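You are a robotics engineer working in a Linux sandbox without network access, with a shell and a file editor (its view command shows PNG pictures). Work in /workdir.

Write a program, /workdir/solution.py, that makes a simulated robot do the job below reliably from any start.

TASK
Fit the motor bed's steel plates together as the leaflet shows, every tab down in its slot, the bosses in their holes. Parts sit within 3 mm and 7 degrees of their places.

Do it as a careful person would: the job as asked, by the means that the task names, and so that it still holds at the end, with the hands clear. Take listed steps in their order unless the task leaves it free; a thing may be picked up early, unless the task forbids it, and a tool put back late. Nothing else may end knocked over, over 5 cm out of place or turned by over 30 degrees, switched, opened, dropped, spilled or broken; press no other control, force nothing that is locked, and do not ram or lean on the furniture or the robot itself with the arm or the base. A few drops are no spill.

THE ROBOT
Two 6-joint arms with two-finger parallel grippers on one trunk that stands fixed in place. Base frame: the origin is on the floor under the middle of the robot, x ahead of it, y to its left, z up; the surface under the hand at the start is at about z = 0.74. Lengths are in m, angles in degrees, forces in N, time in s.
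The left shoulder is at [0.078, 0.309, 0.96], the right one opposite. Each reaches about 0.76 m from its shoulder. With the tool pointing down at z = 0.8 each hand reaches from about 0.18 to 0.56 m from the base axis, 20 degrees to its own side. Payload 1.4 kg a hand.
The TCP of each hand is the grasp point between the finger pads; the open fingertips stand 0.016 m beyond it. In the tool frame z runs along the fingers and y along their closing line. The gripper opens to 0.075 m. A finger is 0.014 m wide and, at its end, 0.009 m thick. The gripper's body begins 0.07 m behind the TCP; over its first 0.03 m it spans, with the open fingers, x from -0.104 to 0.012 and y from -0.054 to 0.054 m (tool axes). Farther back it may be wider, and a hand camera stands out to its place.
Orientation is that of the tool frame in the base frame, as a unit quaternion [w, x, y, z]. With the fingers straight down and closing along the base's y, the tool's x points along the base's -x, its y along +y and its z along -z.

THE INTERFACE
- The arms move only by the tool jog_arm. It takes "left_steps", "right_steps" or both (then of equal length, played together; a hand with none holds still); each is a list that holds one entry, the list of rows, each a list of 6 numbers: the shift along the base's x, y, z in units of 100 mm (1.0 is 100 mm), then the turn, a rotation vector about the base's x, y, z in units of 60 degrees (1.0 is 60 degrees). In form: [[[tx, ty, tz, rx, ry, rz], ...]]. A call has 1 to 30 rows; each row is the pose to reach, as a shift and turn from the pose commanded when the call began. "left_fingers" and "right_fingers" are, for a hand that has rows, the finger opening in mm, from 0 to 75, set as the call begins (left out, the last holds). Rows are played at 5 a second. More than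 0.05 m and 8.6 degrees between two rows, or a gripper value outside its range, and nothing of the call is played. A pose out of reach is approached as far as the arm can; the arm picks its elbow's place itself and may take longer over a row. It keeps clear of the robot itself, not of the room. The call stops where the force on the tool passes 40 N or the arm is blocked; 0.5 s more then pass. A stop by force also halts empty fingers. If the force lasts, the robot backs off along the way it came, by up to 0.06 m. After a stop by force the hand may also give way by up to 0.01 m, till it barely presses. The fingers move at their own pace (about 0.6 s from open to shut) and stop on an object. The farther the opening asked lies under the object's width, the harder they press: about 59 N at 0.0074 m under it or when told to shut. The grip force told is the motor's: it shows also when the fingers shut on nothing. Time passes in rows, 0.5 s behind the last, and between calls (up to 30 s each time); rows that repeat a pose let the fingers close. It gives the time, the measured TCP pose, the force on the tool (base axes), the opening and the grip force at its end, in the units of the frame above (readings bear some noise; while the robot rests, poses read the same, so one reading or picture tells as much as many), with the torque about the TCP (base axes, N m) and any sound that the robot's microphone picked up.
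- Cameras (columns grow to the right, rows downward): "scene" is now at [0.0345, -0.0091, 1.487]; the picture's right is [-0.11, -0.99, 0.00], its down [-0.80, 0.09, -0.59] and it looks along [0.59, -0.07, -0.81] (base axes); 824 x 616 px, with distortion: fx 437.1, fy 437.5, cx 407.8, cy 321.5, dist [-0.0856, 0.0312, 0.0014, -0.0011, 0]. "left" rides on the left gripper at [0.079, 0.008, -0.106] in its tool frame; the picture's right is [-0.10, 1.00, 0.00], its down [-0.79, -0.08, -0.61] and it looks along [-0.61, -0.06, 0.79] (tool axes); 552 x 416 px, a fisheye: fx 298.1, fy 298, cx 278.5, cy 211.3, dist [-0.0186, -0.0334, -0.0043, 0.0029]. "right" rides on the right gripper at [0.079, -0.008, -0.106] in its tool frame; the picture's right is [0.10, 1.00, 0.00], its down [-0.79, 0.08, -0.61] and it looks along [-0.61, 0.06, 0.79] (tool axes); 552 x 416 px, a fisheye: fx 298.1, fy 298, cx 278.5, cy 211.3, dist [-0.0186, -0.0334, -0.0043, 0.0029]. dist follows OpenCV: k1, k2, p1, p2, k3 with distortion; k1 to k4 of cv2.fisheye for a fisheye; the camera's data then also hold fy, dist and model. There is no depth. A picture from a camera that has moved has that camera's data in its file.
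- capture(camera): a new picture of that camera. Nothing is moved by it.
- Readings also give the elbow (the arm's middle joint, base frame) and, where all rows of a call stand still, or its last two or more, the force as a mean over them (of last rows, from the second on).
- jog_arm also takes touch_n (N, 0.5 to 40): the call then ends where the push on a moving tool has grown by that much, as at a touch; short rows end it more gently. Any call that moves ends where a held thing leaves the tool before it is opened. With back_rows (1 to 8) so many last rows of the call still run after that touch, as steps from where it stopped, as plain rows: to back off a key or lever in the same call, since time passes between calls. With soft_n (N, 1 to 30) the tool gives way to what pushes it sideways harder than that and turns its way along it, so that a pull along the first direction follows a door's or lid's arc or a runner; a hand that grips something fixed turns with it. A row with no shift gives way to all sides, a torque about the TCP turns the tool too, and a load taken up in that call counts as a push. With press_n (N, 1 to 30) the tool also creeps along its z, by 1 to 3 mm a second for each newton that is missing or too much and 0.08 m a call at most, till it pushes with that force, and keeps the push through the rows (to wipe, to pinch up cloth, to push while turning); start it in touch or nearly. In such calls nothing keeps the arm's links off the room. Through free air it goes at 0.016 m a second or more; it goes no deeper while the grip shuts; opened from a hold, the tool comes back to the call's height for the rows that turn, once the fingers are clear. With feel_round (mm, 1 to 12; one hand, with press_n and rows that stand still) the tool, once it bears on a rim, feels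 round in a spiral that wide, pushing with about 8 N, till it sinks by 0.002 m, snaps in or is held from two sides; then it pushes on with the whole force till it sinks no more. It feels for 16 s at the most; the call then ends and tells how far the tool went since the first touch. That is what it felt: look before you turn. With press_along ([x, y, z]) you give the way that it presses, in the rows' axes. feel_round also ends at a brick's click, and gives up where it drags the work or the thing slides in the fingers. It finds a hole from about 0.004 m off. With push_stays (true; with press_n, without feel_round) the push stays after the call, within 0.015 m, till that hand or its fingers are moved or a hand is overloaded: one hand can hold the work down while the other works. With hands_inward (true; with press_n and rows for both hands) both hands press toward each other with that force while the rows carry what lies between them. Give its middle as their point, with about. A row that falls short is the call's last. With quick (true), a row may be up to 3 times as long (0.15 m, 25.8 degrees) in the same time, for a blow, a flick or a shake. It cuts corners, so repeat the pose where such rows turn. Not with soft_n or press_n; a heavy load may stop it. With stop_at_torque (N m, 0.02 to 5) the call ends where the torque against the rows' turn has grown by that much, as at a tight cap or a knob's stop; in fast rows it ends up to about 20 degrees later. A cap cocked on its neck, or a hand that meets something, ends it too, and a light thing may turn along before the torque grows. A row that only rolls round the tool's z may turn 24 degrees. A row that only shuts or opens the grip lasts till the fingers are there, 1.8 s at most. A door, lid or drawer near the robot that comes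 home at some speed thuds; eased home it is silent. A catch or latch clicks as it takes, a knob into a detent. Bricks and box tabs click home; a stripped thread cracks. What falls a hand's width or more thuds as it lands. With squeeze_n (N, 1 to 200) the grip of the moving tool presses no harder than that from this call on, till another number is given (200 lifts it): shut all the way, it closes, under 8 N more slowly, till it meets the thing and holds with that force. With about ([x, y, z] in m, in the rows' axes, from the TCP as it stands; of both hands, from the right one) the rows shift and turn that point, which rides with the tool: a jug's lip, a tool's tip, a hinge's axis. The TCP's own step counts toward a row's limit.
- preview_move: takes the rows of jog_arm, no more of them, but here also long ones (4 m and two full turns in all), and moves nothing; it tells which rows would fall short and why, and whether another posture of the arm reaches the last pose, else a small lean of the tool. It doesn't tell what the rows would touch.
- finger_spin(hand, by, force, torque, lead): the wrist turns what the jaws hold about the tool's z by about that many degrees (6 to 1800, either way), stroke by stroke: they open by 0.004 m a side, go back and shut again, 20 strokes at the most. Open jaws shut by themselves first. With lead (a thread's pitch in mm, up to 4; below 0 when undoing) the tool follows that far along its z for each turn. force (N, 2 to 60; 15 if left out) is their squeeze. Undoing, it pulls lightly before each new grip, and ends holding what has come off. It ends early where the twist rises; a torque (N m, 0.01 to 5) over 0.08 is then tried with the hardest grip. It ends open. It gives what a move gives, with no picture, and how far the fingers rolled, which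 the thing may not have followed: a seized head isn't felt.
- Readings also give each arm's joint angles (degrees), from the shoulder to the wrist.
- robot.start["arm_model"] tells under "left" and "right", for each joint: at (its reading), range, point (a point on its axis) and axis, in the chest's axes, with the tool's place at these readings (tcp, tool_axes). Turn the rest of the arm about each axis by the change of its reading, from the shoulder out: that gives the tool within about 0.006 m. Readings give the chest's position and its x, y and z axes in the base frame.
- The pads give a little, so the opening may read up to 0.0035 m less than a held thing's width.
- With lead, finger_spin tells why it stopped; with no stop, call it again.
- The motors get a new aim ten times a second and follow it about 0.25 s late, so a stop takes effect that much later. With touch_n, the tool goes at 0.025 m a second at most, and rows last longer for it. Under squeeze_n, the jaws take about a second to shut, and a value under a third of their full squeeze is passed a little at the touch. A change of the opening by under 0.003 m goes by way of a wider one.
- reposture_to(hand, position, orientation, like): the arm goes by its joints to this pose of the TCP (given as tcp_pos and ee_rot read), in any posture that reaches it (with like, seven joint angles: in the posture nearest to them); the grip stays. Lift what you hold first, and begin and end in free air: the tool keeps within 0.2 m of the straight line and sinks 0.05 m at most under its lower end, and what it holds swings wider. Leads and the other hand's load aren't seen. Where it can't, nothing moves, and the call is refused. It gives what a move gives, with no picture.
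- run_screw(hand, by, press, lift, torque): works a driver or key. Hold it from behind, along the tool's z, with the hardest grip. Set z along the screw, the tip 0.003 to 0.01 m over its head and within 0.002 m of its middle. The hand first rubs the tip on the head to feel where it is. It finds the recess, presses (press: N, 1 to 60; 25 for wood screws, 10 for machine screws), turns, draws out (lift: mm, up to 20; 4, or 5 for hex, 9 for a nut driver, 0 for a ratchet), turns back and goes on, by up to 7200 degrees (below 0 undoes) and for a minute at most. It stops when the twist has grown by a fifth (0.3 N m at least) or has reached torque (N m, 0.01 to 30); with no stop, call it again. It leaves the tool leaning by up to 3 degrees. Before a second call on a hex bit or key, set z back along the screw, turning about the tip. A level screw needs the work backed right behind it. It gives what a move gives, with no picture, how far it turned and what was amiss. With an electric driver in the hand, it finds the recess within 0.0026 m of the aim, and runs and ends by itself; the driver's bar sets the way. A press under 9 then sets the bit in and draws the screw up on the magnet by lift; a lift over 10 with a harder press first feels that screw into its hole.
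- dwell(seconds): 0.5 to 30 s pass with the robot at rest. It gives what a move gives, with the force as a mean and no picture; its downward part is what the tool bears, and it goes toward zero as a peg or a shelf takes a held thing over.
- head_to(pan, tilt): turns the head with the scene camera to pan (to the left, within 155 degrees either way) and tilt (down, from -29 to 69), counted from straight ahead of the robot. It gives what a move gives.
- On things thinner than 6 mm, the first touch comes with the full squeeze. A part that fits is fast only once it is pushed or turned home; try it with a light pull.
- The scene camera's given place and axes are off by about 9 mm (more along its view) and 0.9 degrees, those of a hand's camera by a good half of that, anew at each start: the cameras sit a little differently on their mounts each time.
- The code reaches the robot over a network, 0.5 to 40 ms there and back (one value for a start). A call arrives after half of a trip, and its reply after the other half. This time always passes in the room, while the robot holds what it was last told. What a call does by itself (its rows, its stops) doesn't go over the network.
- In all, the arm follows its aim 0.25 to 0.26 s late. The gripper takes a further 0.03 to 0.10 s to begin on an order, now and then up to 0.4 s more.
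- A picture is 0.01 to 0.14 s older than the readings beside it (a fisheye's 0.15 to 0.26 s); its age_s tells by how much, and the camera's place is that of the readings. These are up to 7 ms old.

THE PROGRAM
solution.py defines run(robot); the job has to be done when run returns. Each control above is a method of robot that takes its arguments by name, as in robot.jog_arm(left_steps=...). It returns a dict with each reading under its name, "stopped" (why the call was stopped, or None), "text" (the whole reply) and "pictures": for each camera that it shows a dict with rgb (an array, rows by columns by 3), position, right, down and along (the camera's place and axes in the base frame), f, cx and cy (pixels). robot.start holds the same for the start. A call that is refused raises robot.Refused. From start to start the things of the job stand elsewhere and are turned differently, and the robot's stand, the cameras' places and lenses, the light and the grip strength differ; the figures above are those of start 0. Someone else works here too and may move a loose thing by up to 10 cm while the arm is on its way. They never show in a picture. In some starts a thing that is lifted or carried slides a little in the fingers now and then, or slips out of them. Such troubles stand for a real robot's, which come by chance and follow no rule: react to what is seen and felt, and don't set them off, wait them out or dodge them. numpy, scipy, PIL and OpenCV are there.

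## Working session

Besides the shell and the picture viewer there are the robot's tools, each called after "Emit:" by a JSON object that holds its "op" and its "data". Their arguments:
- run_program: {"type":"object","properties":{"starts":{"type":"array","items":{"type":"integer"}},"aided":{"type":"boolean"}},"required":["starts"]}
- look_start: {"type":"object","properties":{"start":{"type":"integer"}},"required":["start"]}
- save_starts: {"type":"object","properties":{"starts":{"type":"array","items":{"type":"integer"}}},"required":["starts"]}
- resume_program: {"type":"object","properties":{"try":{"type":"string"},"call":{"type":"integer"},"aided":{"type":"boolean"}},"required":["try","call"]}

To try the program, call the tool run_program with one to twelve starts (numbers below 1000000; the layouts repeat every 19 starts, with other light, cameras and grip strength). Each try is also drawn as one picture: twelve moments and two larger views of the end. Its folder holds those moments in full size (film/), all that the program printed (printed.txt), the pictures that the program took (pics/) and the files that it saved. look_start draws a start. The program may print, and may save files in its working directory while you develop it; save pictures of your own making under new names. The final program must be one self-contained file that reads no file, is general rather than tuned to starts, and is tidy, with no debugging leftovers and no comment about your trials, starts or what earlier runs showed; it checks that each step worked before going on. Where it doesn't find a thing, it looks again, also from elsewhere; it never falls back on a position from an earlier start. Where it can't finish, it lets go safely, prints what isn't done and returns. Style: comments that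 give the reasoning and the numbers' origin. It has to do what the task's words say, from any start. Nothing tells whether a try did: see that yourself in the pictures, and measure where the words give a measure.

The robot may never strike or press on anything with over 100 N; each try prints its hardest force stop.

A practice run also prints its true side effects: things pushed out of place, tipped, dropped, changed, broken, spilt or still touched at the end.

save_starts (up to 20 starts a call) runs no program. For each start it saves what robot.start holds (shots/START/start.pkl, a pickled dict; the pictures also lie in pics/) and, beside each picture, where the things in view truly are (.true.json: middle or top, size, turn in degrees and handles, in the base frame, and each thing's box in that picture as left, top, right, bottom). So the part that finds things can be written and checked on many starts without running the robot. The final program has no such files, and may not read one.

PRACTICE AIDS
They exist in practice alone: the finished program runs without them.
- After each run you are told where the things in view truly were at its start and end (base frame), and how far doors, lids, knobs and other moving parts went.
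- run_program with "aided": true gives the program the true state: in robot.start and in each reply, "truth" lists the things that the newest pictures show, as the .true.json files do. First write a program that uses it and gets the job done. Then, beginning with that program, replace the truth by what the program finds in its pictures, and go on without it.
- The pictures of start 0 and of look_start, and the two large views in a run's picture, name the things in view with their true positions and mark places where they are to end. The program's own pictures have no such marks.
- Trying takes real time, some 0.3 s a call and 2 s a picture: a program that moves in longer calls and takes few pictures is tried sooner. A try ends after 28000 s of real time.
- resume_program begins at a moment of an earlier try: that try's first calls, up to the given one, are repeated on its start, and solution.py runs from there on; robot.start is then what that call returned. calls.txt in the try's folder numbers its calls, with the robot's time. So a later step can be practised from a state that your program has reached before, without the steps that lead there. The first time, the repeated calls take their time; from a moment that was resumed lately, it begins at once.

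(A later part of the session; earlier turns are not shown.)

Emit:
{"op": "run_program", "data": {"starts": [59,62,64,67,60,50,53,54,56,66]}}

```text
start 59: the program ran to its end; ended at 1435 s after 538 calls; force stops 0; side effects: none; picture: runs/025_start59/film.png
truly, at the start (base frame, m): square middle rib middle [0.507, 0.417, 0.779], turned -10.0 degrees; long rib middle [0.446, -0.271, 0.78], turned 7.0 degrees; sloped end rib middle [0.516, 0.468, 0.783], turned -10.0 degrees; lifting eye middle [0.389, -0.222, 0.78], turned 7.0 degrees; top rail middle [0.453, -0.039, 0.751], turned 23.0 degrees; square middle rib middle [0.498, 0.366, 0.779], turned -10.0 degrees; long rib middle [0.452, -0.325, 0.78], turned 7.0 degrees; sloped end rib middle [0.488, 0.315, 0.783], turned -10.0 degrees; lifting eye middle [0.489, -0.21, 0.78], turned 7.0 degrees; top rail middle [0.53, 0.103, 0.756], turned 24.0 degrees; round boss middle [0.538, -0.132, 0.751], turned -20.0 degrees; round boss middle [0.729, 0.014, 0.751], turned 180.0 degrees; round boss middle [0.733, -0.084, 0.751], turned -49.0 degrees; round boss middle [0.695, -0.169, 0.751], turned -132.0 degrees; long plate stand middle [0.446, -0.271, 0.753], turned -83.0 degrees; short plate stand middle [0.502, 0.391, 0.753], turned -100.0 degrees
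truly, at the end (base frame, m): square middle rib middle [0.424, 0.09, 0.779], turned 0.0 degrees; long rib middle [0.397, 0.065, 0.772], turned 90.0 degrees; sloped end rib middle [0.425, 0.14, 0.776], turned 0.0 degrees; lifting eye middle [0.425, 0.19, 0.772], turned 1.0 degrees; top rail middle [0.378, 0.065, 0.808], turned 90.0 degrees; square middle rib middle [0.425, 0.04, 0.779], turned 0.0 degrees; long rib middle [0.453, 0.065, 0.772], turned 90.0 degrees; sloped end rib middle [0.425, -0.01, 0.776], turned 0.0 degrees; lifting eye middle [0.425, -0.06, 0.772], turned 0.0 degrees; top rail middle [0.47, 0.065, 0.808], turned 90.0 degrees; round boss middle [0.47, 0.015, 0.816], turned 47.0 degrees; round boss middle [0.379, 0.015, 0.816], turned -84.0 degrees; round boss middle [0.378, 0.115, 0.816], turned -17.0 degrees; round boss middle [0.47, 0.115, 0.816], turned -52.0 degrees; short plate stand middle [0.502, 0.39, 0.753], turned -101.0 degrees; scrap tray middle [0.49, -0.79, 0.756], turned -90.0 degrees
the round boss is not quite where it was

start 62: the program ran to its end; ended at 1771 s after 614 calls; force stops 0; side effects: none; picture: runs/025_start62/film.png
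truly, at the start (base frame, m): square middle rib middle [0.492, 0.322, 0.779], turned -4.0 degrees; long rib middle [0.51, -0.277, 0.78], turned -5.0 degrees; sloped end rib middle [0.496, 0.374, 0.783], turned -4.0 degrees; lifting eye middle [0.464, -0.218, 0.78], turned -5.0 degrees; top rail middle [0.45, 0.116, 0.751], turned -175.0 degrees; square middle rib middle [0.488, 0.27, 0.779], turned -4.0 degrees; long rib middle [0.505, -0.332, 0.78], turned -5.0 degrees; sloped end rib middle [0.483, 0.218, 0.783], turned -4.0 degrees; lifting eye middle [0.564, -0.226, 0.78], turned -5.0 degrees; top rail middle [0.706, 0.14, 0.755], turned 102.0 degrees; round boss middle [0.721, -0.088, 0.751], turned -7.0 degrees; round boss middle [0.66, -0.296, 0.751], turned 109.0 degrees; round boss middle [0.596, -0.001, 0.751], turned -1.0 degrees; round boss middle [0.612, -0.157, 0.751], turned 52.0 degrees; short plate stand middle [0.49, 0.296, 0.753], turned -94.0 degrees; long plate stand middle [0.51, -0.277, 0.753], turned -95.0 degrees
truly, at the end (base frame, m): square middle rib middle [0.474, -0.01, 0.779], turned 0.0 degrees; long rib middle [0.503, 0.015, 0.772], turned 90.0 degrees; sloped end rib middle [0.475, -0.06, 0.776], turned 0.0 degrees; lifting eye middle [0.475, -0.11, 0.772], turned 0.0 degrees; top rail middle [0.52, 0.015, 0.807], turned -90.0 degrees; square middle rib middle [0.474, 0.04, 0.779], turned 0.0 degrees; long rib middle [0.447, 0.015, 0.772], turned 90.0 degrees; sloped end rib middle [0.475, 0.09, 0.776], turned 0.0 degrees; lifting eye middle [0.475, 0.14, 0.772], turned 1.0 degrees; top rail middle [0.428, 0.016, 0.807], turned 90.0 degrees; round boss middle [0.428, 0.066, 0.816], turned 130.0 degrees; round boss middle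 [0.52, 0.065, 0.816], turned 108.0 degrees; round boss middle [0.428, -0.034, 0.816], turned 10.0 degrees; round boss middle [0.52, -0.036, 0.816], turned 53.0 degrees; short plate stand middle [0.49, 0.296, 0.753], turned -95.0 degrees
the round boss is not where it was
the lifting eye is not quite where it was
the lifting eye cannot be taken as it lies

start 64: the program ran to its end; ended at 1499 s after 548 calls; force stops 0; side effects: none; picture: runs/025_start64/film.png
truly, at the start (base frame, m): square middle rib middle [0.448, 0.32, 0.779], turned 1.0 degrees; long rib middle [0.48, -0.321, 0.78], turned -2.0 degrees; sloped end rib middle [0.447, 0.372, 0.783], turned 1.0 degrees; lifting eye middle [0.431, -0.265, 0.78], turned -2.0 degrees; top rail middle [0.559, -0.044, 0.751], turned -135.0 degrees; square middle rib middle [0.45, 0.268, 0.779], turned 1.0 degrees; long rib middle [0.478, -0.376, 0.78], turned -2.0 degrees; sloped end rib middle [0.451, 0.216, 0.783], turned 1.0 degrees; lifting eye middle [0.531, -0.268, 0.78], turned -2.0 degrees; top rail middle [0.741, 0.077, 0.743], turned 90.0 degrees; round boss middle [0.519, 0.182, 0.75], turned 179.0 degrees; round boss middle [0.805, -0.238, 0.751], turned -14.0 degrees; round boss middle [0.361, -0.087, 0.751], turned -82.0 degrees; round boss middle [0.546, 0.064, 0.759], turned -178.0 degrees; sole plate middle [0.475, 0.015, 0.744], turned -90.0 degrees; short plate stand middle [0.449, 0.294, 0.753], turned -89.0 degrees
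truly, at the end (base frame, m): square middle rib middle [0.474, 0.04, 0.779], turned 0.0 degrees; long rib middle [0.447, 0.015, 0.772], turned 90.0 degrees; sloped end rib middle [0.475, 0.09, 0.776], turned 0.0 degrees; lifting eye middle [0.475, -0.11, 0.772], turned 1.0 degrees; top rail middle [0.428, 0.014, 0.807], turned -90.0 degrees; square middle rib middle [0.475, -0.01, 0.779], turned 0.0 degrees; long rib middle [0.503, 0.015, 0.772], turned 90.0 degrees; sloped end rib middle [0.475, -0.06, 0.776], turned 0.0 degrees; lifting eye middle [0.475, 0.14, 0.772], turned 1.0 degrees; top rail middle [0.52, 0.015, 0.807], turned 90.0 degrees; round boss middle [0.428, 0.064, 0.816], turned 134.0 degrees; round boss middle [0.428, -0.036, 0.816], turned 89.0 degrees; round boss middle [0.52, 0.066, 0.816], turned -56.0 degrees; round boss middle [0.52, -0.035, 0.816], turned 178.0 degrees; short plate stand middle [0.449, 0.294, 0.753], turned -89.0 degrees; long plate stand middle [0.48, -0.321, 0.753], turned -92.0 degrees
the round boss is not quite where it was

start 67: the program ran to its end; ended at 1632 s after 578 calls; force stops 0; side effects: none; picture: runs/025_start67/film.png
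truly, at the start (base frame, m): square middle rib middle [0.351, 0.38, 0.779], turned -7.0 degrees; long rib middle [0.351, -0.288, 0.78], turned 9.0 degrees; sloped end rib middle [0.357, 0.431, 0.783], turned -7.0 degrees; lifting eye middle [0.293, -0.241, 0.78], turned 9.0 degrees; top rail middle [0.386, -0.011, 0.751], turned 6.0 degrees; square middle rib middle [0.345, 0.328, 0.779], turned -7.0 degrees; long rib middle [0.359, -0.342, 0.78], turned 9.0 degrees; sloped end rib middle [0.338, 0.276, 0.783], turned -7.0 degrees; lifting eye middle [0.392, -0.226, 0.78], turned 9.0 degrees; top rail middle [0.444, 0.058, 0.755], turned -177.0 degrees; round boss middle [0.218, -0.082, 0.75], turned 84.0 degrees; round boss middle [0.336, 0.122, 0.759], turned -146.0 degrees; round boss middle [0.576, -0.055, 0.751], turned -151.0 degrees; round boss middle [0.459, -0.13, 0.751], turned 90.0 degrees; sole plate middle [0.325, 0.015, 0.744], turned -90.0 degrees; long plate stand middle [0.351, -0.288, 0.753], turned -81.0 degrees
truly, at the end (base frame, m): square middle rib middle [0.325, -0.01, 0.779], turned 0.0 degrees; long rib middle [0.353, 0.015, 0.772], turned 90.0 degrees; sloped end rib middle [0.325, -0.06, 0.776], turned 0.0 degrees; lifting eye middle [0.325, -0.11, 0.772], turned 0.0 degrees; top rail middle [0.37, 0.015, 0.808], turned 90.0 degrees; square middle rib middle [0.325, 0.04, 0.779], turned 0.0 degrees; long rib middle [0.297, 0.015, 0.772], turned 90.0 degrees; sloped end rib middle [0.325, 0.09, 0.776], turned 0.0 degrees; lifting eye middle [0.325, 0.14, 0.772], turned -1.0 degrees; top rail middle [0.278, 0.015, 0.808], turned -90.0 degrees; round boss middle [0.278, 0.065, 0.816], turned 150.0 degrees; round boss middle [0.37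, 0.065, 0.816], turned 55.0 degrees; round boss middle [0.278, -0.035, 0.816], turned -73.0 degrees; round boss middle [0.37, -0.035, 0.816], turned -89.0 degrees; short plate stand middle [0.348, 0.354, 0.753], turned -97.0 degrees; long plate stand middle [0.351, -0.288, 0.753], turned -81.0 degrees
the round boss slipped out of the fingers

start 60: the program ran to its end; ended at 1348 s after 481 calls; force stops 0; side effects: none; picture: runs/025_start60/film.png
truly, at the start (base frame, m): square middle rib middle [0.332, 0.324, 0.779], turned -3.0 degrees; long rib middle [0.342, -0.291, 0.78], turned 3.0 degrees; sloped end rib middle [0.335, 0.376, 0.783], turned -3.0 degrees; lifting eye middle [0.289, -0.239, 0.78], turned 3.0 degrees; top rail middle [0.321, 0.115, 0.751], turned -32.0 degrees; square middle rib middle [0.329, 0.272, 0.779], turned -3.0 degrees; long rib middle [0.345, -0.346, 0.78], turned 3.0 degrees; sloped end rib middle [0.326, 0.221, 0.783], turned -3.0 degrees; lifting eye middle [0.389, -0.233, 0.78], turned 3.0 degrees; top rail middle [0.531, 0.185, 0.753], turned -4.0 degrees; round boss middle [0.567, -0.179, 0.751], turned -140.0 degrees; round boss middle [0.464, -0.023, 0.751], turned -17.0 degrees; round boss middle [0.456, -0.115, 0.75], turned 105.0 degrees; round boss middle [0.22, -0.074, 0.751], turned 124.0 degrees; sole plate middle [0.325, 0.015, 0.744], turned -90.0 degrees; short plate stand middle [0.33, 0.298, 0.753], turned -93.0 degrees
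truly, at the end (base frame, m): square middle rib middle [0.325, 0.04, 0.779], turned 0.0 degrees; long rib middle [0.297, 0.015, 0.772], turned 90.0 degrees; sloped end rib middle [0.325, -0.06, 0.776], turned 0.0 degrees; lifting eye middle [0.325, -0.11, 0.772], turned 0.0 degrees; top rail middle [0.37, 0.015, 0.807], turned -90.0 degrees; square middle rib middle [0.325, -0.01, 0.779], turned 0.0 degrees; long rib middle [0.353, 0.015, 0.772], turned 90.0 degrees; sloped end rib middle [0.325, 0.09, 0.776], turned 0.0 degrees; lifting eye middle [0.325, 0.14, 0.772], turned 0.0 degrees; top rail middle [0.278, 0.016, 0.807], turned -90.0 degrees; round boss middle [0.37, 0.066, 0.816], turned -45.0 degrees; round boss middle [0.37, -0.035, 0.816], turned -51.0 degrees; round boss middle [0.278, 0.065, 0.816], turned -155.0 degrees; round boss middle [0.278, -0.034, 0.816], turned 153.0 degrees; short plate stand middle [0.33, 0.298, 0.753], turned -93.0 degrees; long plate stand middle [0.342, -0.291, 0.753], turned -87.0 degrees

start 50: the program ran to its end; ended at 1505 s after 547 calls; force stops 0; side effects: none; picture: runs/025_start50/film.png
truly, at the start (base frame, m): square middle rib middle [0.393, 0.317, 0.779], turned -29.0 degrees; long rib middle [0.332, -0.317, 0.78], turned -9.0 degrees; sloped end rib middle [0.418, 0.362, 0.783], turned -29.0 degrees; lifting eye middle [0.291, -0.255, 0.78], turned -9.0 degrees; top rail middle [0.327, -0.032, 0.751], turned -173.0 degrees; square middle rib middle [0.367, 0.272, 0.779], turned -29.0 degrees; long rib middle [0.323, -0.372, 0.78], turned -9.0 degrees; sloped end rib middle [0.342, 0.226, 0.783], turned -29.0 degrees; lifting eye middle [0.39, -0.271, 0.78], turned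 -9.0 degrees; top rail middle [0.536, 0.039, 0.757], turned -68.0 degrees; round boss middle [0.539, -0.38, 0.751], turned 153.0 degrees; round boss middle [0.555, -0.322, 0.751], turned 129.0 degrees; round boss middle [0.243, -0.208, 0.75], turned 2.0 degrees; round boss middle [0.331, -0.091, 0.759], turned -61.0 degrees; long plate stand middle [0.332, -0.317, 0.753], turned -99.0 degrees; short plate stand middle [0.38, 0.294, 0.753], turned -119.0 degrees
truly, at the end (base frame, m): square middle rib middle [0.325, -0.06, 0.779], turned 0.0 degrees; long rib middle [0.297, -0.035, 0.772], turned 90.0 degrees; sloped end rib middle [0.325, -0.11, 0.776], turned 0.0 degrees; lifting eye middle [0.325, -0.16, 0.772], turned 0.0 degrees; top rail middle [0.278, -0.035, 0.807], turned -90.0 degrees; square middle rib middle [0.325, -0.01, 0.779], turned 0.0 degrees; long rib middle [0.353, -0.035, 0.772], turned 90.0 degrees; sloped end rib middle [0.325, 0.04, 0.776], turned 0.0 degrees; lifting eye middle [0.325, 0.09, 0.772], turned 0.0 degrees; top rail middle [0.37, -0.035, 0.807], turned -90.0 degrees; round boss middle [0.37, 0.015, 0.816], turned -166.0 degrees; round boss middle [0.279, -0.085, 0.816], turned -153.0 degrees; round boss middle [0.278, 0.014, 0.816], turned 143.0 degrees; round boss middle [0.371, -0.085, 0.816], turned -24.0 degrees; long plate stand middle [0.332, -0.317, 0.753], turned -99.0 degrees; short plate stand middle [0.38, 0.295, 0.753], turned -119.0 degrees
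the round boss has slid too far in the fingers

start 53: the program ran to its end; ended at 1670 s after 554 calls; force stops 0; side effects: none; picture: runs/025_start53/film.png
truly, at the start (base frame, m): square middle rib middle [0.391, 0.372, 0.779], turned 8.0 degrees; long rib middle [0.335, -0.252, 0.78], turned -11.0 degrees; sloped end rib middle [0.383, 0.423, 0.783], turned 8.0 degrees; lifting eye middle [0.296, -0.189, 0.78], turned -11.0 degrees; top rail middle [0.528, -0.019, 0.75], turned -179.0 degrees; square middle rib middle [0.398, 0.32, 0.779], turned 8.0 degrees; long rib middle [0.325, -0.306, 0.78], turned -11.0 degrees; sloped end rib middle [0.406, 0.269, 0.783], turned 8.0 degrees; lifting eye middle [0.395, -0.207, 0.78], turned -11.0 degrees; top rail middle [0.262, 0.039, 0.751], turned 67.0 degrees; round boss middle [0.589, 0.044, 0.751], turned 165.0 degrees; round boss middle [0.567, -0.107, 0.751], turned 134.0 degrees; round boss middle [0.622, -0.2, 0.751], turned 123.0 degrees; round boss middle [0.296, -0.092, 0.759], turned -176.0 degrees; short plate stand middle [0.394, 0.346, 0.753], turned -82.0 degrees; long plate stand middle [0.335, -0.252, 0.753], turned -101.0 degrees
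truly, at the end (base frame, m): square middle rib middle [0.325, -0.01, 0.779], turned 0.0 degrees; long rib middle [0.297, 0.015, 0.772], turned 90.0 degrees; sloped end rib middle [0.325, -0.06, 0.776], turned 0.0 degrees; lifting eye middle [0.325, -0.11, 0.772], turned 0.0 degrees; top rail middle [0.528, -0.019, 0.75], turned -179.0 degrees; square middle rib middle [0.325, 0.04, 0.779], turned 0.0 degrees; long rib middle [0.353, 0.015, 0.772], turned 90.0 degrees; sloped end rib middle [0.325, 0.09, 0.776], turned 0.0 degrees; lifting eye middle [0.325, 0.14, 0.772], turned 0.0 degrees; top rail middle [0.371, 0.015, 0.808], turned 90.0 degrees; round boss middle [0.473, -0.339, 0.751], turned 88.0 degrees; round boss middle [0.567, -0.107, 0.751], turned 134.0 degrees; round boss middle [0.622, -0.2, 0.751], turned 123.0 degrees; round boss middle [0.442, -0.157, 0.751], turned 167.0 degrees; short plate stand middle [0.394, 0.346, 0.753], turned -82.0 degrees; long plate stand middle [0.335, -0.252, 0.753], turned -101.0 degrees
the top rail cannot be taken as it lies
the top rail cannot be taken as it lies
the top rail cannot be taken as it lies
the top rail cannot be taken as it lies
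the top rail cannot be taken as it lies
the top rail cannot be taken as it lies
the top rail cannot be taken as it lies
the top rail cannot be taken as it lies
the top rail cannot be taken as it lies
the top rail cannot be taken as it lies
the top rail cannot be taken as it lies
the top rail cannot be taken as it lies
the top rail cannot be taken as it lies
the top rail cannot be taken as it lies

start 54: the program ran to its end; ended at 1540 s after 560 calls; force stops 0; side effects: none; picture: runs/025_start54/film.png
truly, at the start (base frame, m): square middle rib middle [0.475, 0.358, 0.779], turned 37.0 degrees; long rib middle [0.488, -0.247, 0.78], turned 2.0 degrees; sloped end rib middle [0.444, 0.399, 0.783], turned 37.0 degrees; lifting eye middle [0.436, -0.194, 0.78], turned 2.0 degrees; top rail middle [0.748, 0.118, 0.743], turned -86.0 degrees; square middle rib middle [0.506, 0.316, 0.779], turned 37.0 degrees; long rib middle [0.49, -0.302, 0.78], turned 2.0 degrees; sloped end rib middle [0.538, 0.275, 0.783], turned 37.0 degrees; lifting eye middle [0.536, -0.19, 0.78], turned 2.0 degrees; top rail middle [0.666, -0.048, 0.755], turned -173.0 degrees; round boss middle [0.75, -0.148, 0.751], turned -100.0 degrees; round boss middle [0.397, 0.016, 0.759], turned 43.0 degrees; round boss middle [0.375, -0.037, 0.751], turned 96.0 degrees; round boss middle [0.475, 0.074, 0.759], turned 97.0 degrees; long plate stand middle [0.488, -0.247, 0.753], turned -88.0 degrees; sole plate middle [0.475, 0.015, 0.744], turned -90.0 degrees
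truly, at the end (base frame, m): square middle rib middle [0.475, 0.04, 0.779], turned 0.0 degrees; long rib middle [0.447, 0.015, 0.772], turned 90.0 degrees; sloped end rib middle [0.475, 0.09, 0.776], turned 0.0 degrees; lifting eye middle [0.475, -0.11, 0.772], turned 1.0 degrees; top rail middle [0.52, 0.015, 0.808], turned -90.0 degrees; square middle rib middle [0.475, -0.01, 0.779], turned 0.0 degrees; long rib middle [0.503, 0.015, 0.772], turned 90.0 degrees; sloped end rib middle [0.475, -0.06, 0.776], turned 0.0 degrees; lifting eye middle [0.475, 0.14, 0.772], turned 1.0 degrees; top rail middle [0.429, 0.015, 0.808], turned -90.0 degrees; round boss middle [0.429, 0.065, 0.816], turned -47.0 degrees; round boss middle [0.52, -0.035, 0.816], turned -37.0 degrees; round boss middle [0.428, -0.035, 0.816], turned 118.0 degrees; round boss middle [0.52, 0.066, 0.816], turned -175.0 degrees; short plate stand middle [0.49, 0.337, 0.753], turned -53.0 degrees
the long rib is not quite where it was
the long rib cannot be taken as it lies

start 56: the program ran to its end; ended at 1322 s after 496 calls; force stops 0; side effects: none; picture: runs/025_start56/film.png
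truly, at the start (base frame, m): square middle rib middle [0.432, 0.295, 0.779], turned -17.0 degrees; long rib middle [0.456, -0.327, 0.78], turned 0.0 degrees; sloped end rib middle [0.447, 0.345, 0.783], turned -17.0 degrees; lifting eye middle [0.407, -0.271, 0.78], turned 0.0 degrees; top rail middle [0.617, -0.184, 0.755], turned 0.0 degrees; square middle rib middle [0.417, 0.246, 0.779], turned -17.0 degrees; long rib middle [0.456, -0.382, 0.78], turned 0.0 degrees; sloped end rib middle [0.402, 0.196, 0.783], turned -17.0 degrees; lifting eye middle [0.507, -0.272, 0.78], turned 0.0 degrees; top rail middle [0.63, 0.18, 0.752], turned -87.0 degrees; round boss middle [0.552, -0.112, 0.751], turned 31.0 degrees; round boss middle [0.441, -0.125, 0.759], turned 13.0 degrees; round boss middle [0.437, -0.217, 0.751], turned 137.0 degrees; round boss middle [0.418, -0.472, 0.751], turned -108.0 degrees; long plate stand middle [0.456, -0.327, 0.753], turned -90.0 degrees; sole plate middle [0.425, -0.035, 0.744], turned -90.0 degrees
truly, at the end (base frame, m): square middle rib middle [0.424, -0.06, 0.779], turned 0.0 degrees; long rib middle [0.453, -0.035, 0.772], turned 90.0 degrees; sloped end rib middle [0.425, -0.11, 0.776], turned 0.0 degrees; lifting eye middle [0.425, -0.16, 0.772], turned 0.0 degrees; top rail middle [0.47, -0.035, 0.808], turned 90.0 degrees; square middle rib middle [0.424, -0.01, 0.779], turned 0.0 degrees; long rib middle [0.397, -0.035, 0.772], turned 90.0 degrees; sloped end rib middle [0.425, 0.04, 0.776], turned 0.0 degrees; lifting eye middle [0.425, 0.09, 0.772], turned 0.0 degrees; top rail middle [0.378, -0.035, 0.808], turned -90.0 degrees; round boss middle [0.378, 0.015, 0.816], turned 92.0 degrees; round boss middle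 [0.47, 0.015, 0.816], turned 5.0 degrees; round boss middle [0.378, -0.085, 0.816], turned -85.0 degrees; round boss middle [0.471, -0.086, 0.816], turned -88.0 degrees; long plate stand middle [0.456, -0.327, 0.753], turned -90.0 degrees; short plate stand middle [0.425, 0.271, 0.753], turned -107.0 degrees

start 66: the program ran to its end; ended at 1926 s after 665 calls; force stops 0; side effects: none; picture: runs/025_start66/film.png
truly, at the start (base frame, m): square middle rib middle [0.478, 0.351, 0.779], turned 24.0 degrees; long rib middle [0.452, -0.251, 0.78], turned -3.0 degrees; sloped end rib middle [0.457, 0.398, 0.783], turned 24.0 degrees; lifting eye middle [0.405, -0.193, 0.78], turned -3.0 degrees; top rail middle [0.577, -0.074, 0.755], turned -9.0 degrees; square middle rib middle [0.499, 0.303, 0.779], turned 24.0 degrees; long rib middle [0.45, -0.306, 0.78], turned -3.0 degrees; sloped end rib middle [0.52, 0.255, 0.783], turned 24.0 degrees; lifting eye middle [0.505, -0.198, 0.78], turned -3.0 degrees; top rail middle [0.705, 0.127, 0.743], turned 92.0 degrees; round boss middle [0.398, 0.053, 0.759], turned -114.0 degrees; round boss middle [0.382, 0.127, 0.759], turned 39.0 degrees; round boss middle [0.32, -0.006, 0.75], turned 91.0 degrees; round boss middle [0.314, -0.129, 0.75], turned -92.0 degrees; long plate stand middle [0.452, -0.251, 0.753], turned -93.0 degrees; sole plate middle [0.425, 0.015, 0.744], turned -90.0 degrees
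truly, at the end (base frame, m): square middle rib middle [0.425, 0.04, 0.779], turned 0.0 degrees; long rib middle [0.453, 0.015, 0.772], turned 90.0 degrees; sloped end rib middle [0.425, 0.09, 0.776], turned 0.0 degrees; lifting eye middle [0.425, -0.11, 0.772], turned 0.0 degrees; top rail middle [0.471, 0.015, 0.807], turned 90.0 degrees; square middle rib middle [0.425, -0.01, 0.779], turned 0.0 degrees; long rib middle [0.397, 0.015, 0.772], turned 90.0 degrees; sloped end rib middle [0.425, -0.06, 0.776], turned 0.0 degrees; lifting eye middle [0.425, 0.14, 0.772], turned 1.0 degrees; top rail middle [0.378, 0.015, 0.807], turned -90.0 degrees; round boss middle [0.472, -0.035, 0.816], turned -55.0 degrees; round boss middle [0.378, -0.035, 0.816], turned -113.0 degrees; round boss middle [0.379, 0.065, 0.816], turned -40.0 degrees; round boss middle [0.471, 0.065, 0.816], turned 31.0 degrees; short plate stand middle [0.488, 0.328, 0.753], turned -66.0 degrees; long plate stand middle [0.452, -0.251, 0.753], turned -93.0 degrees
the round boss slipped out of the fingers
the round boss slipped out of the fingers
the round boss cannot be taken as it lies
the long rib slipped out of the fingers
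the top rail did not come between the fingers as it should
the top rail slipped out of the fingers
```

```bash
cd /workdir && cat tr.sh; ./tr.sh 025_start53 | cut -c1-200 | tail -90; ls runs/025_start53 | tr '\n' ' '
```

```text
#!/bin/bash
# brief trace: tr.sh run [from] [to]
grep -E "TAKE|PUT|NUDGE|DRAG|PASS|TROUBLE|LOSE|FOUND|FITTED|candidate|stuck|drawn|END|Error|^[0-9]+ \(" runs/$1/trace.txt | awk -v a=${2:-0} -v b=${3:-99999} '$1>=a && $1<=b' | cut -c1-170
38 (top rail [0.258 0.045 0.751] 0.80) (top rail [0.525 -0.012 0.749] 0.43)
38 (round boss [0.292 -0.085 0.759] 0.82) (round boss [0.587 0.055 0.751] 0.57) (round boss [0.621 -0.192 0.751] 0.57) (round boss [0.566 -0.099 0.749] 0.55)
51 candidate top rail [0.524 -0.012 0.749] [0.00 0.37 0.93] 0.74
51 FOUND top rail [0.524 -0.012 0.749] [0.00 0.37 0.93]
51 TAKE round boss right -0.09 21.60 [0.00 0.00 -10.50 0.00 0.00 0.00]
58 PUT round boss [0.439 -0.150 0.754] [0.00 0.00 1.00]
65 TAKE top rail right 3.67 34.00 [0.00 0.00 -13.00 0.00 0.00 0.00]
71 PUT top rail [0.439 -0.420 0.743] [0.00 0.00 1.00]
79 TAKE long rib right -0.08 5.00 [0.00 0.00 -45.00 0.00 0.00 0.00]
105 FITTED long rib [-0.07 0.16 0.01 0.01 -0.16 0.22] 0.65 498
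107 TAKE long rib right -0.08 5.00 [0.00 0.00 -45.00 0.00 0.00 0.00]
140 FITTED long rib [0.09 0.42 -0.08 0.26 -0.18 -0.09] 0.71 440
142 TAKE square middle rib left 1.15 5.00 [12.00 0.00 -45.00 0.00 0.00 0.00]
175 FITTED square middle rib [-0.22 0.65 0.11 0.48 0.05 -0.15] 0.73 310
176 TAKE square middle rib left 1.15 5.00 [12.00 0.00 -45.00 0.00 0.00 0.00]
204 FITTED square middle rib [-0.45 -0.07 0.09 0.29 -0.03 -0.17] 0.77 296
205 TAKE sloped end rib left 1.38 5.00 [12.00 0.00 -45.00 0.00 0.00 0.00]
239 FITTED sloped end rib [0.03 -0.02 -0.00 0.07 -0.04 0.03] 0.73 358
241 TAKE sloped end rib left 1.29 5.00 [12.00 0.00 -45.00 0.00 0.00 0.00]
265 FITTED sloped end rib [0.24 0.37 -0.46 -0.26 -0.21 -0.04] 0.67 312
266 TAKE lifting eye right -0.09 5.00 [0.00 0.00 -49.00 0.00 0.00 0.00]
294 FITTED lifting eye [-0.14 -0.76 -0.19 -0.32 0.03 0.26] 0.70 225
296 TAKE lifting eye right 0.24 5.00 [1.74 0.00 -49.97 0.00 -10.00 0.00]
327 FITTED lifting eye [-0.40 -0.32 0.05 -0.47 0.97 -0.01] 0.70 290
329 TAKE top rail right 3.34 34.00 [1.74 0.00 -13.97 0.00 -10.00 0.00]
369 FITTED top rail [-0.59 -0.04 -0.30 -0.57 -0.27 0.18] 0.78 574
371 TAKE round boss right 0.71 21.60 [6.43 0.00 -11.26 0.00 -40.00 0.00]
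377 PUT round boss [0.469 -0.330 0.754] [0.00 0.00 1.00]
384 TROUBLE the top rail cannot be taken as it lies
384 LOSE top rail [0.524 -0.012 0.749]
398 candidate top rail [0.525 -0.012 0.748] [0.01 0.37 0.93] 0.71
398 FOUND top rail [0.525 -0.012 0.748] [0.01 0.37 0.93]
398 TROUBLE the top rail cannot be taken as it lies
398 LOSE top rail [0.525 -0.012 0.748]
411 candidate top rail [0.525 -0.012 0.748] [0.01 0.37 0.93] 0.71
411 FOUND top rail [0.525 -0.012 0.748] [0.01 0.37 0.93]
411 TROUBLE the top rail cannot be taken as it lies
411 LOSE top rail [0.525 -0.012 0.748]
424 candidate top rail [0.525 -0.012 0.748] [0.01 0.37 0.93] 0.70
424 FOUND top rail [0.525 -0.012 0.748] [0.01 0.37 0.93]
424 TROUBLE the top rail cannot be taken as it lies
424 LOSE top rail [0.525 -0.012 0.748]
437 candidate top rail [0.525 -0.012 0.748] [0.01 0.37 0.93] 0.67
437 FOUND top rail [0.525 -0.012 0.748] [0.01 0.37 0.93]
437 TROUBLE the top rail cannot be taken as it lies
437 LOSE top rail [0.525 -0.012 0.748]
450 candidate top rail [0.525 -0.012 0.748] [0.01 0.36 0.93] 0.65
450 FOUND top rail [0.525 -0.012 0.748] [0.01 0.36 0.93]
450 TROUBLE the top rail cannot be taken as it lies
450 LOSE top rail [0.525 -0.012 0.748]
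463 candidate top rail [0.525 -0.012 0.748] [0.01 0.37 0.93] 0.68
463 FOUND top rail [0.525 -0.012 0.748] [0.01 0.37 0.93]
463 TROUBLE the top rail cannot be taken as it lies
463 LOSE top rail [0.525 -0.012 0.748]
476 candidate top rail [0.525 -0.012 0.748] [0.01 0.37 0.93] 0.69
476 FOUND top rail [0.525 -0.012 0.748] [0.01 0.37 0.93]
476 TROUBLE the top rail cannot be taken as it lies
476 LOSE top rail [0.525 -0.012 0.748]
489 candidate top rail [0.525 -0.012 0.748] [0.01 0.37 0.93] 0.69
489 FOUND top rail [0.525 -0.012 0.748] [0.01 0.37 0.93]
489 TROUBLE the top rail cannot be taken as it lies
489 LOSE top rail [0.525 -0.012 0.748]
502 candidate top rail [0.525 -0.012 0.748] [0.01 0.36 0.93] 0.68
502 FOUND top rail [0.525 -0.012 0.748] [0.01 0.36 0.93]
502 TROUBLE the top rail cannot be taken as it lies
502 LOSE top rail [0.525 -0.012 0.748]
515 candidate top rail [0.525 -0.012 0.748] [0.01 0.36 0.93] 0.67
515 FOUND top rail [0.525 -0.012 0.748] [0.01 0.36 0.93]
515 TROUBLE the top rail cannot be taken as it lies
515 LOSE top rail [0.525 -0.012 0.748]
528 candidate top rail [0.525 -0.012 0.748] [0.01 0.37 0.93] 0.68
528 FOUND top rail [0.525 -0.012 0.748] [0.01 0.37 0.93]
528 TROUBLE the top rail cannot be taken as it lies
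528 LOSE top rail [0.525 -0.012 0.748]
541 candidate top rail [0.525 -0.012 0.748] [0.01 0.37 0.93] 0.67
541 FOUND top rail [0.525 -0.012 0.748] [0.01 0.37 0.93]
541 TROUBLE the top rail cannot be taken as it lies
541 LOSE top rail [0.525 -0.012 0.748]
554 candidate top rail [0.525 -0.012 0.748] [0.01 0.37 0.93] 0.69
554 FOUND top rail [0.525 -0.012 0.748] [0.01 0.37 0.93]
554 TROUBLE the top rail cannot be taken as it lies
554 LOSE top rail [0.525 -0.012 0.748]
554 END 5 open
calls.txt cp103.pkl cp138.pkl cp173.pkl cp202.pkl cp237.pkl cp263.pkl cp292.pkl cp325.pkl cp367.pkl cp38.pkl cp383.pkl cp397.pkl cp410.pkl cp423.pkl cp436.pkl cp449.pkl cp462.pkl cp475.pkl cp488.pkl cp50.pkl cp501.pkl cp514.pkl cp527.pkl cp540.pkl cp553.pkl cp64.pkl cp78.pkl film film.png log.pkl pics printed.txt s0051_found.jpg s0051_found.pkl s0091_held.jpg s0091_held.pkl s0105_fitted.jpg s0105_fitted.pkl s0120_held.jpg s0120_held.pkl s0140_fitted.jpg s0140_fitted.pkl s0153_held.jpg s0153_held.pkl s0175_fitted.jpg s0175_fitted.pkl s0186_held.jpg s0186_held.pkl s0204_fitted.jpg s0204_fitted.pkl s0217_held.jpg s0217_held.pkl s0239_fitted.jpg s0239_fitted.pkl s0251_held.jpg s0251_held.pkl s0265_fitted.jpg s0265_fitted.pkl s0277_held.jpg s0277_held.pkl s0294_fitted.jpg s0294_fitted.pkl s0308_held.jpg s0308_held.pkl s0327_fitted.jpg s0327_fitted.pkl s0342_held.jpg s0342_held.pkl s0369_fitted.jpg s0369_fitted.pkl s0373_lie.jpg s0373_lie.pkl s0384_lie.jpg s0384_lie.pkl s0398_found.jpg s0398_found.pkl s0411_found.jpg s0411_found.pkl s0424_found.jpg s0424_found.pkl s0437_found.jpg s0437_found.pkl s0450_found.jpg s0450_found.pkl s0463_found.jpg s0463_found.pkl s0476_found.jpg s0476_found.pkl s0489_found.jpg s0489_found.pkl s0502_found.jpg s0502_found.pkl s0515_found.jpg s0515_found.pkl s0528_found.jpg s0528_found.pkl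 s0541_found.jpg s0541_found.pkl s0554_found.jpg s0554_found.pkl solution.py trace.txt 
```

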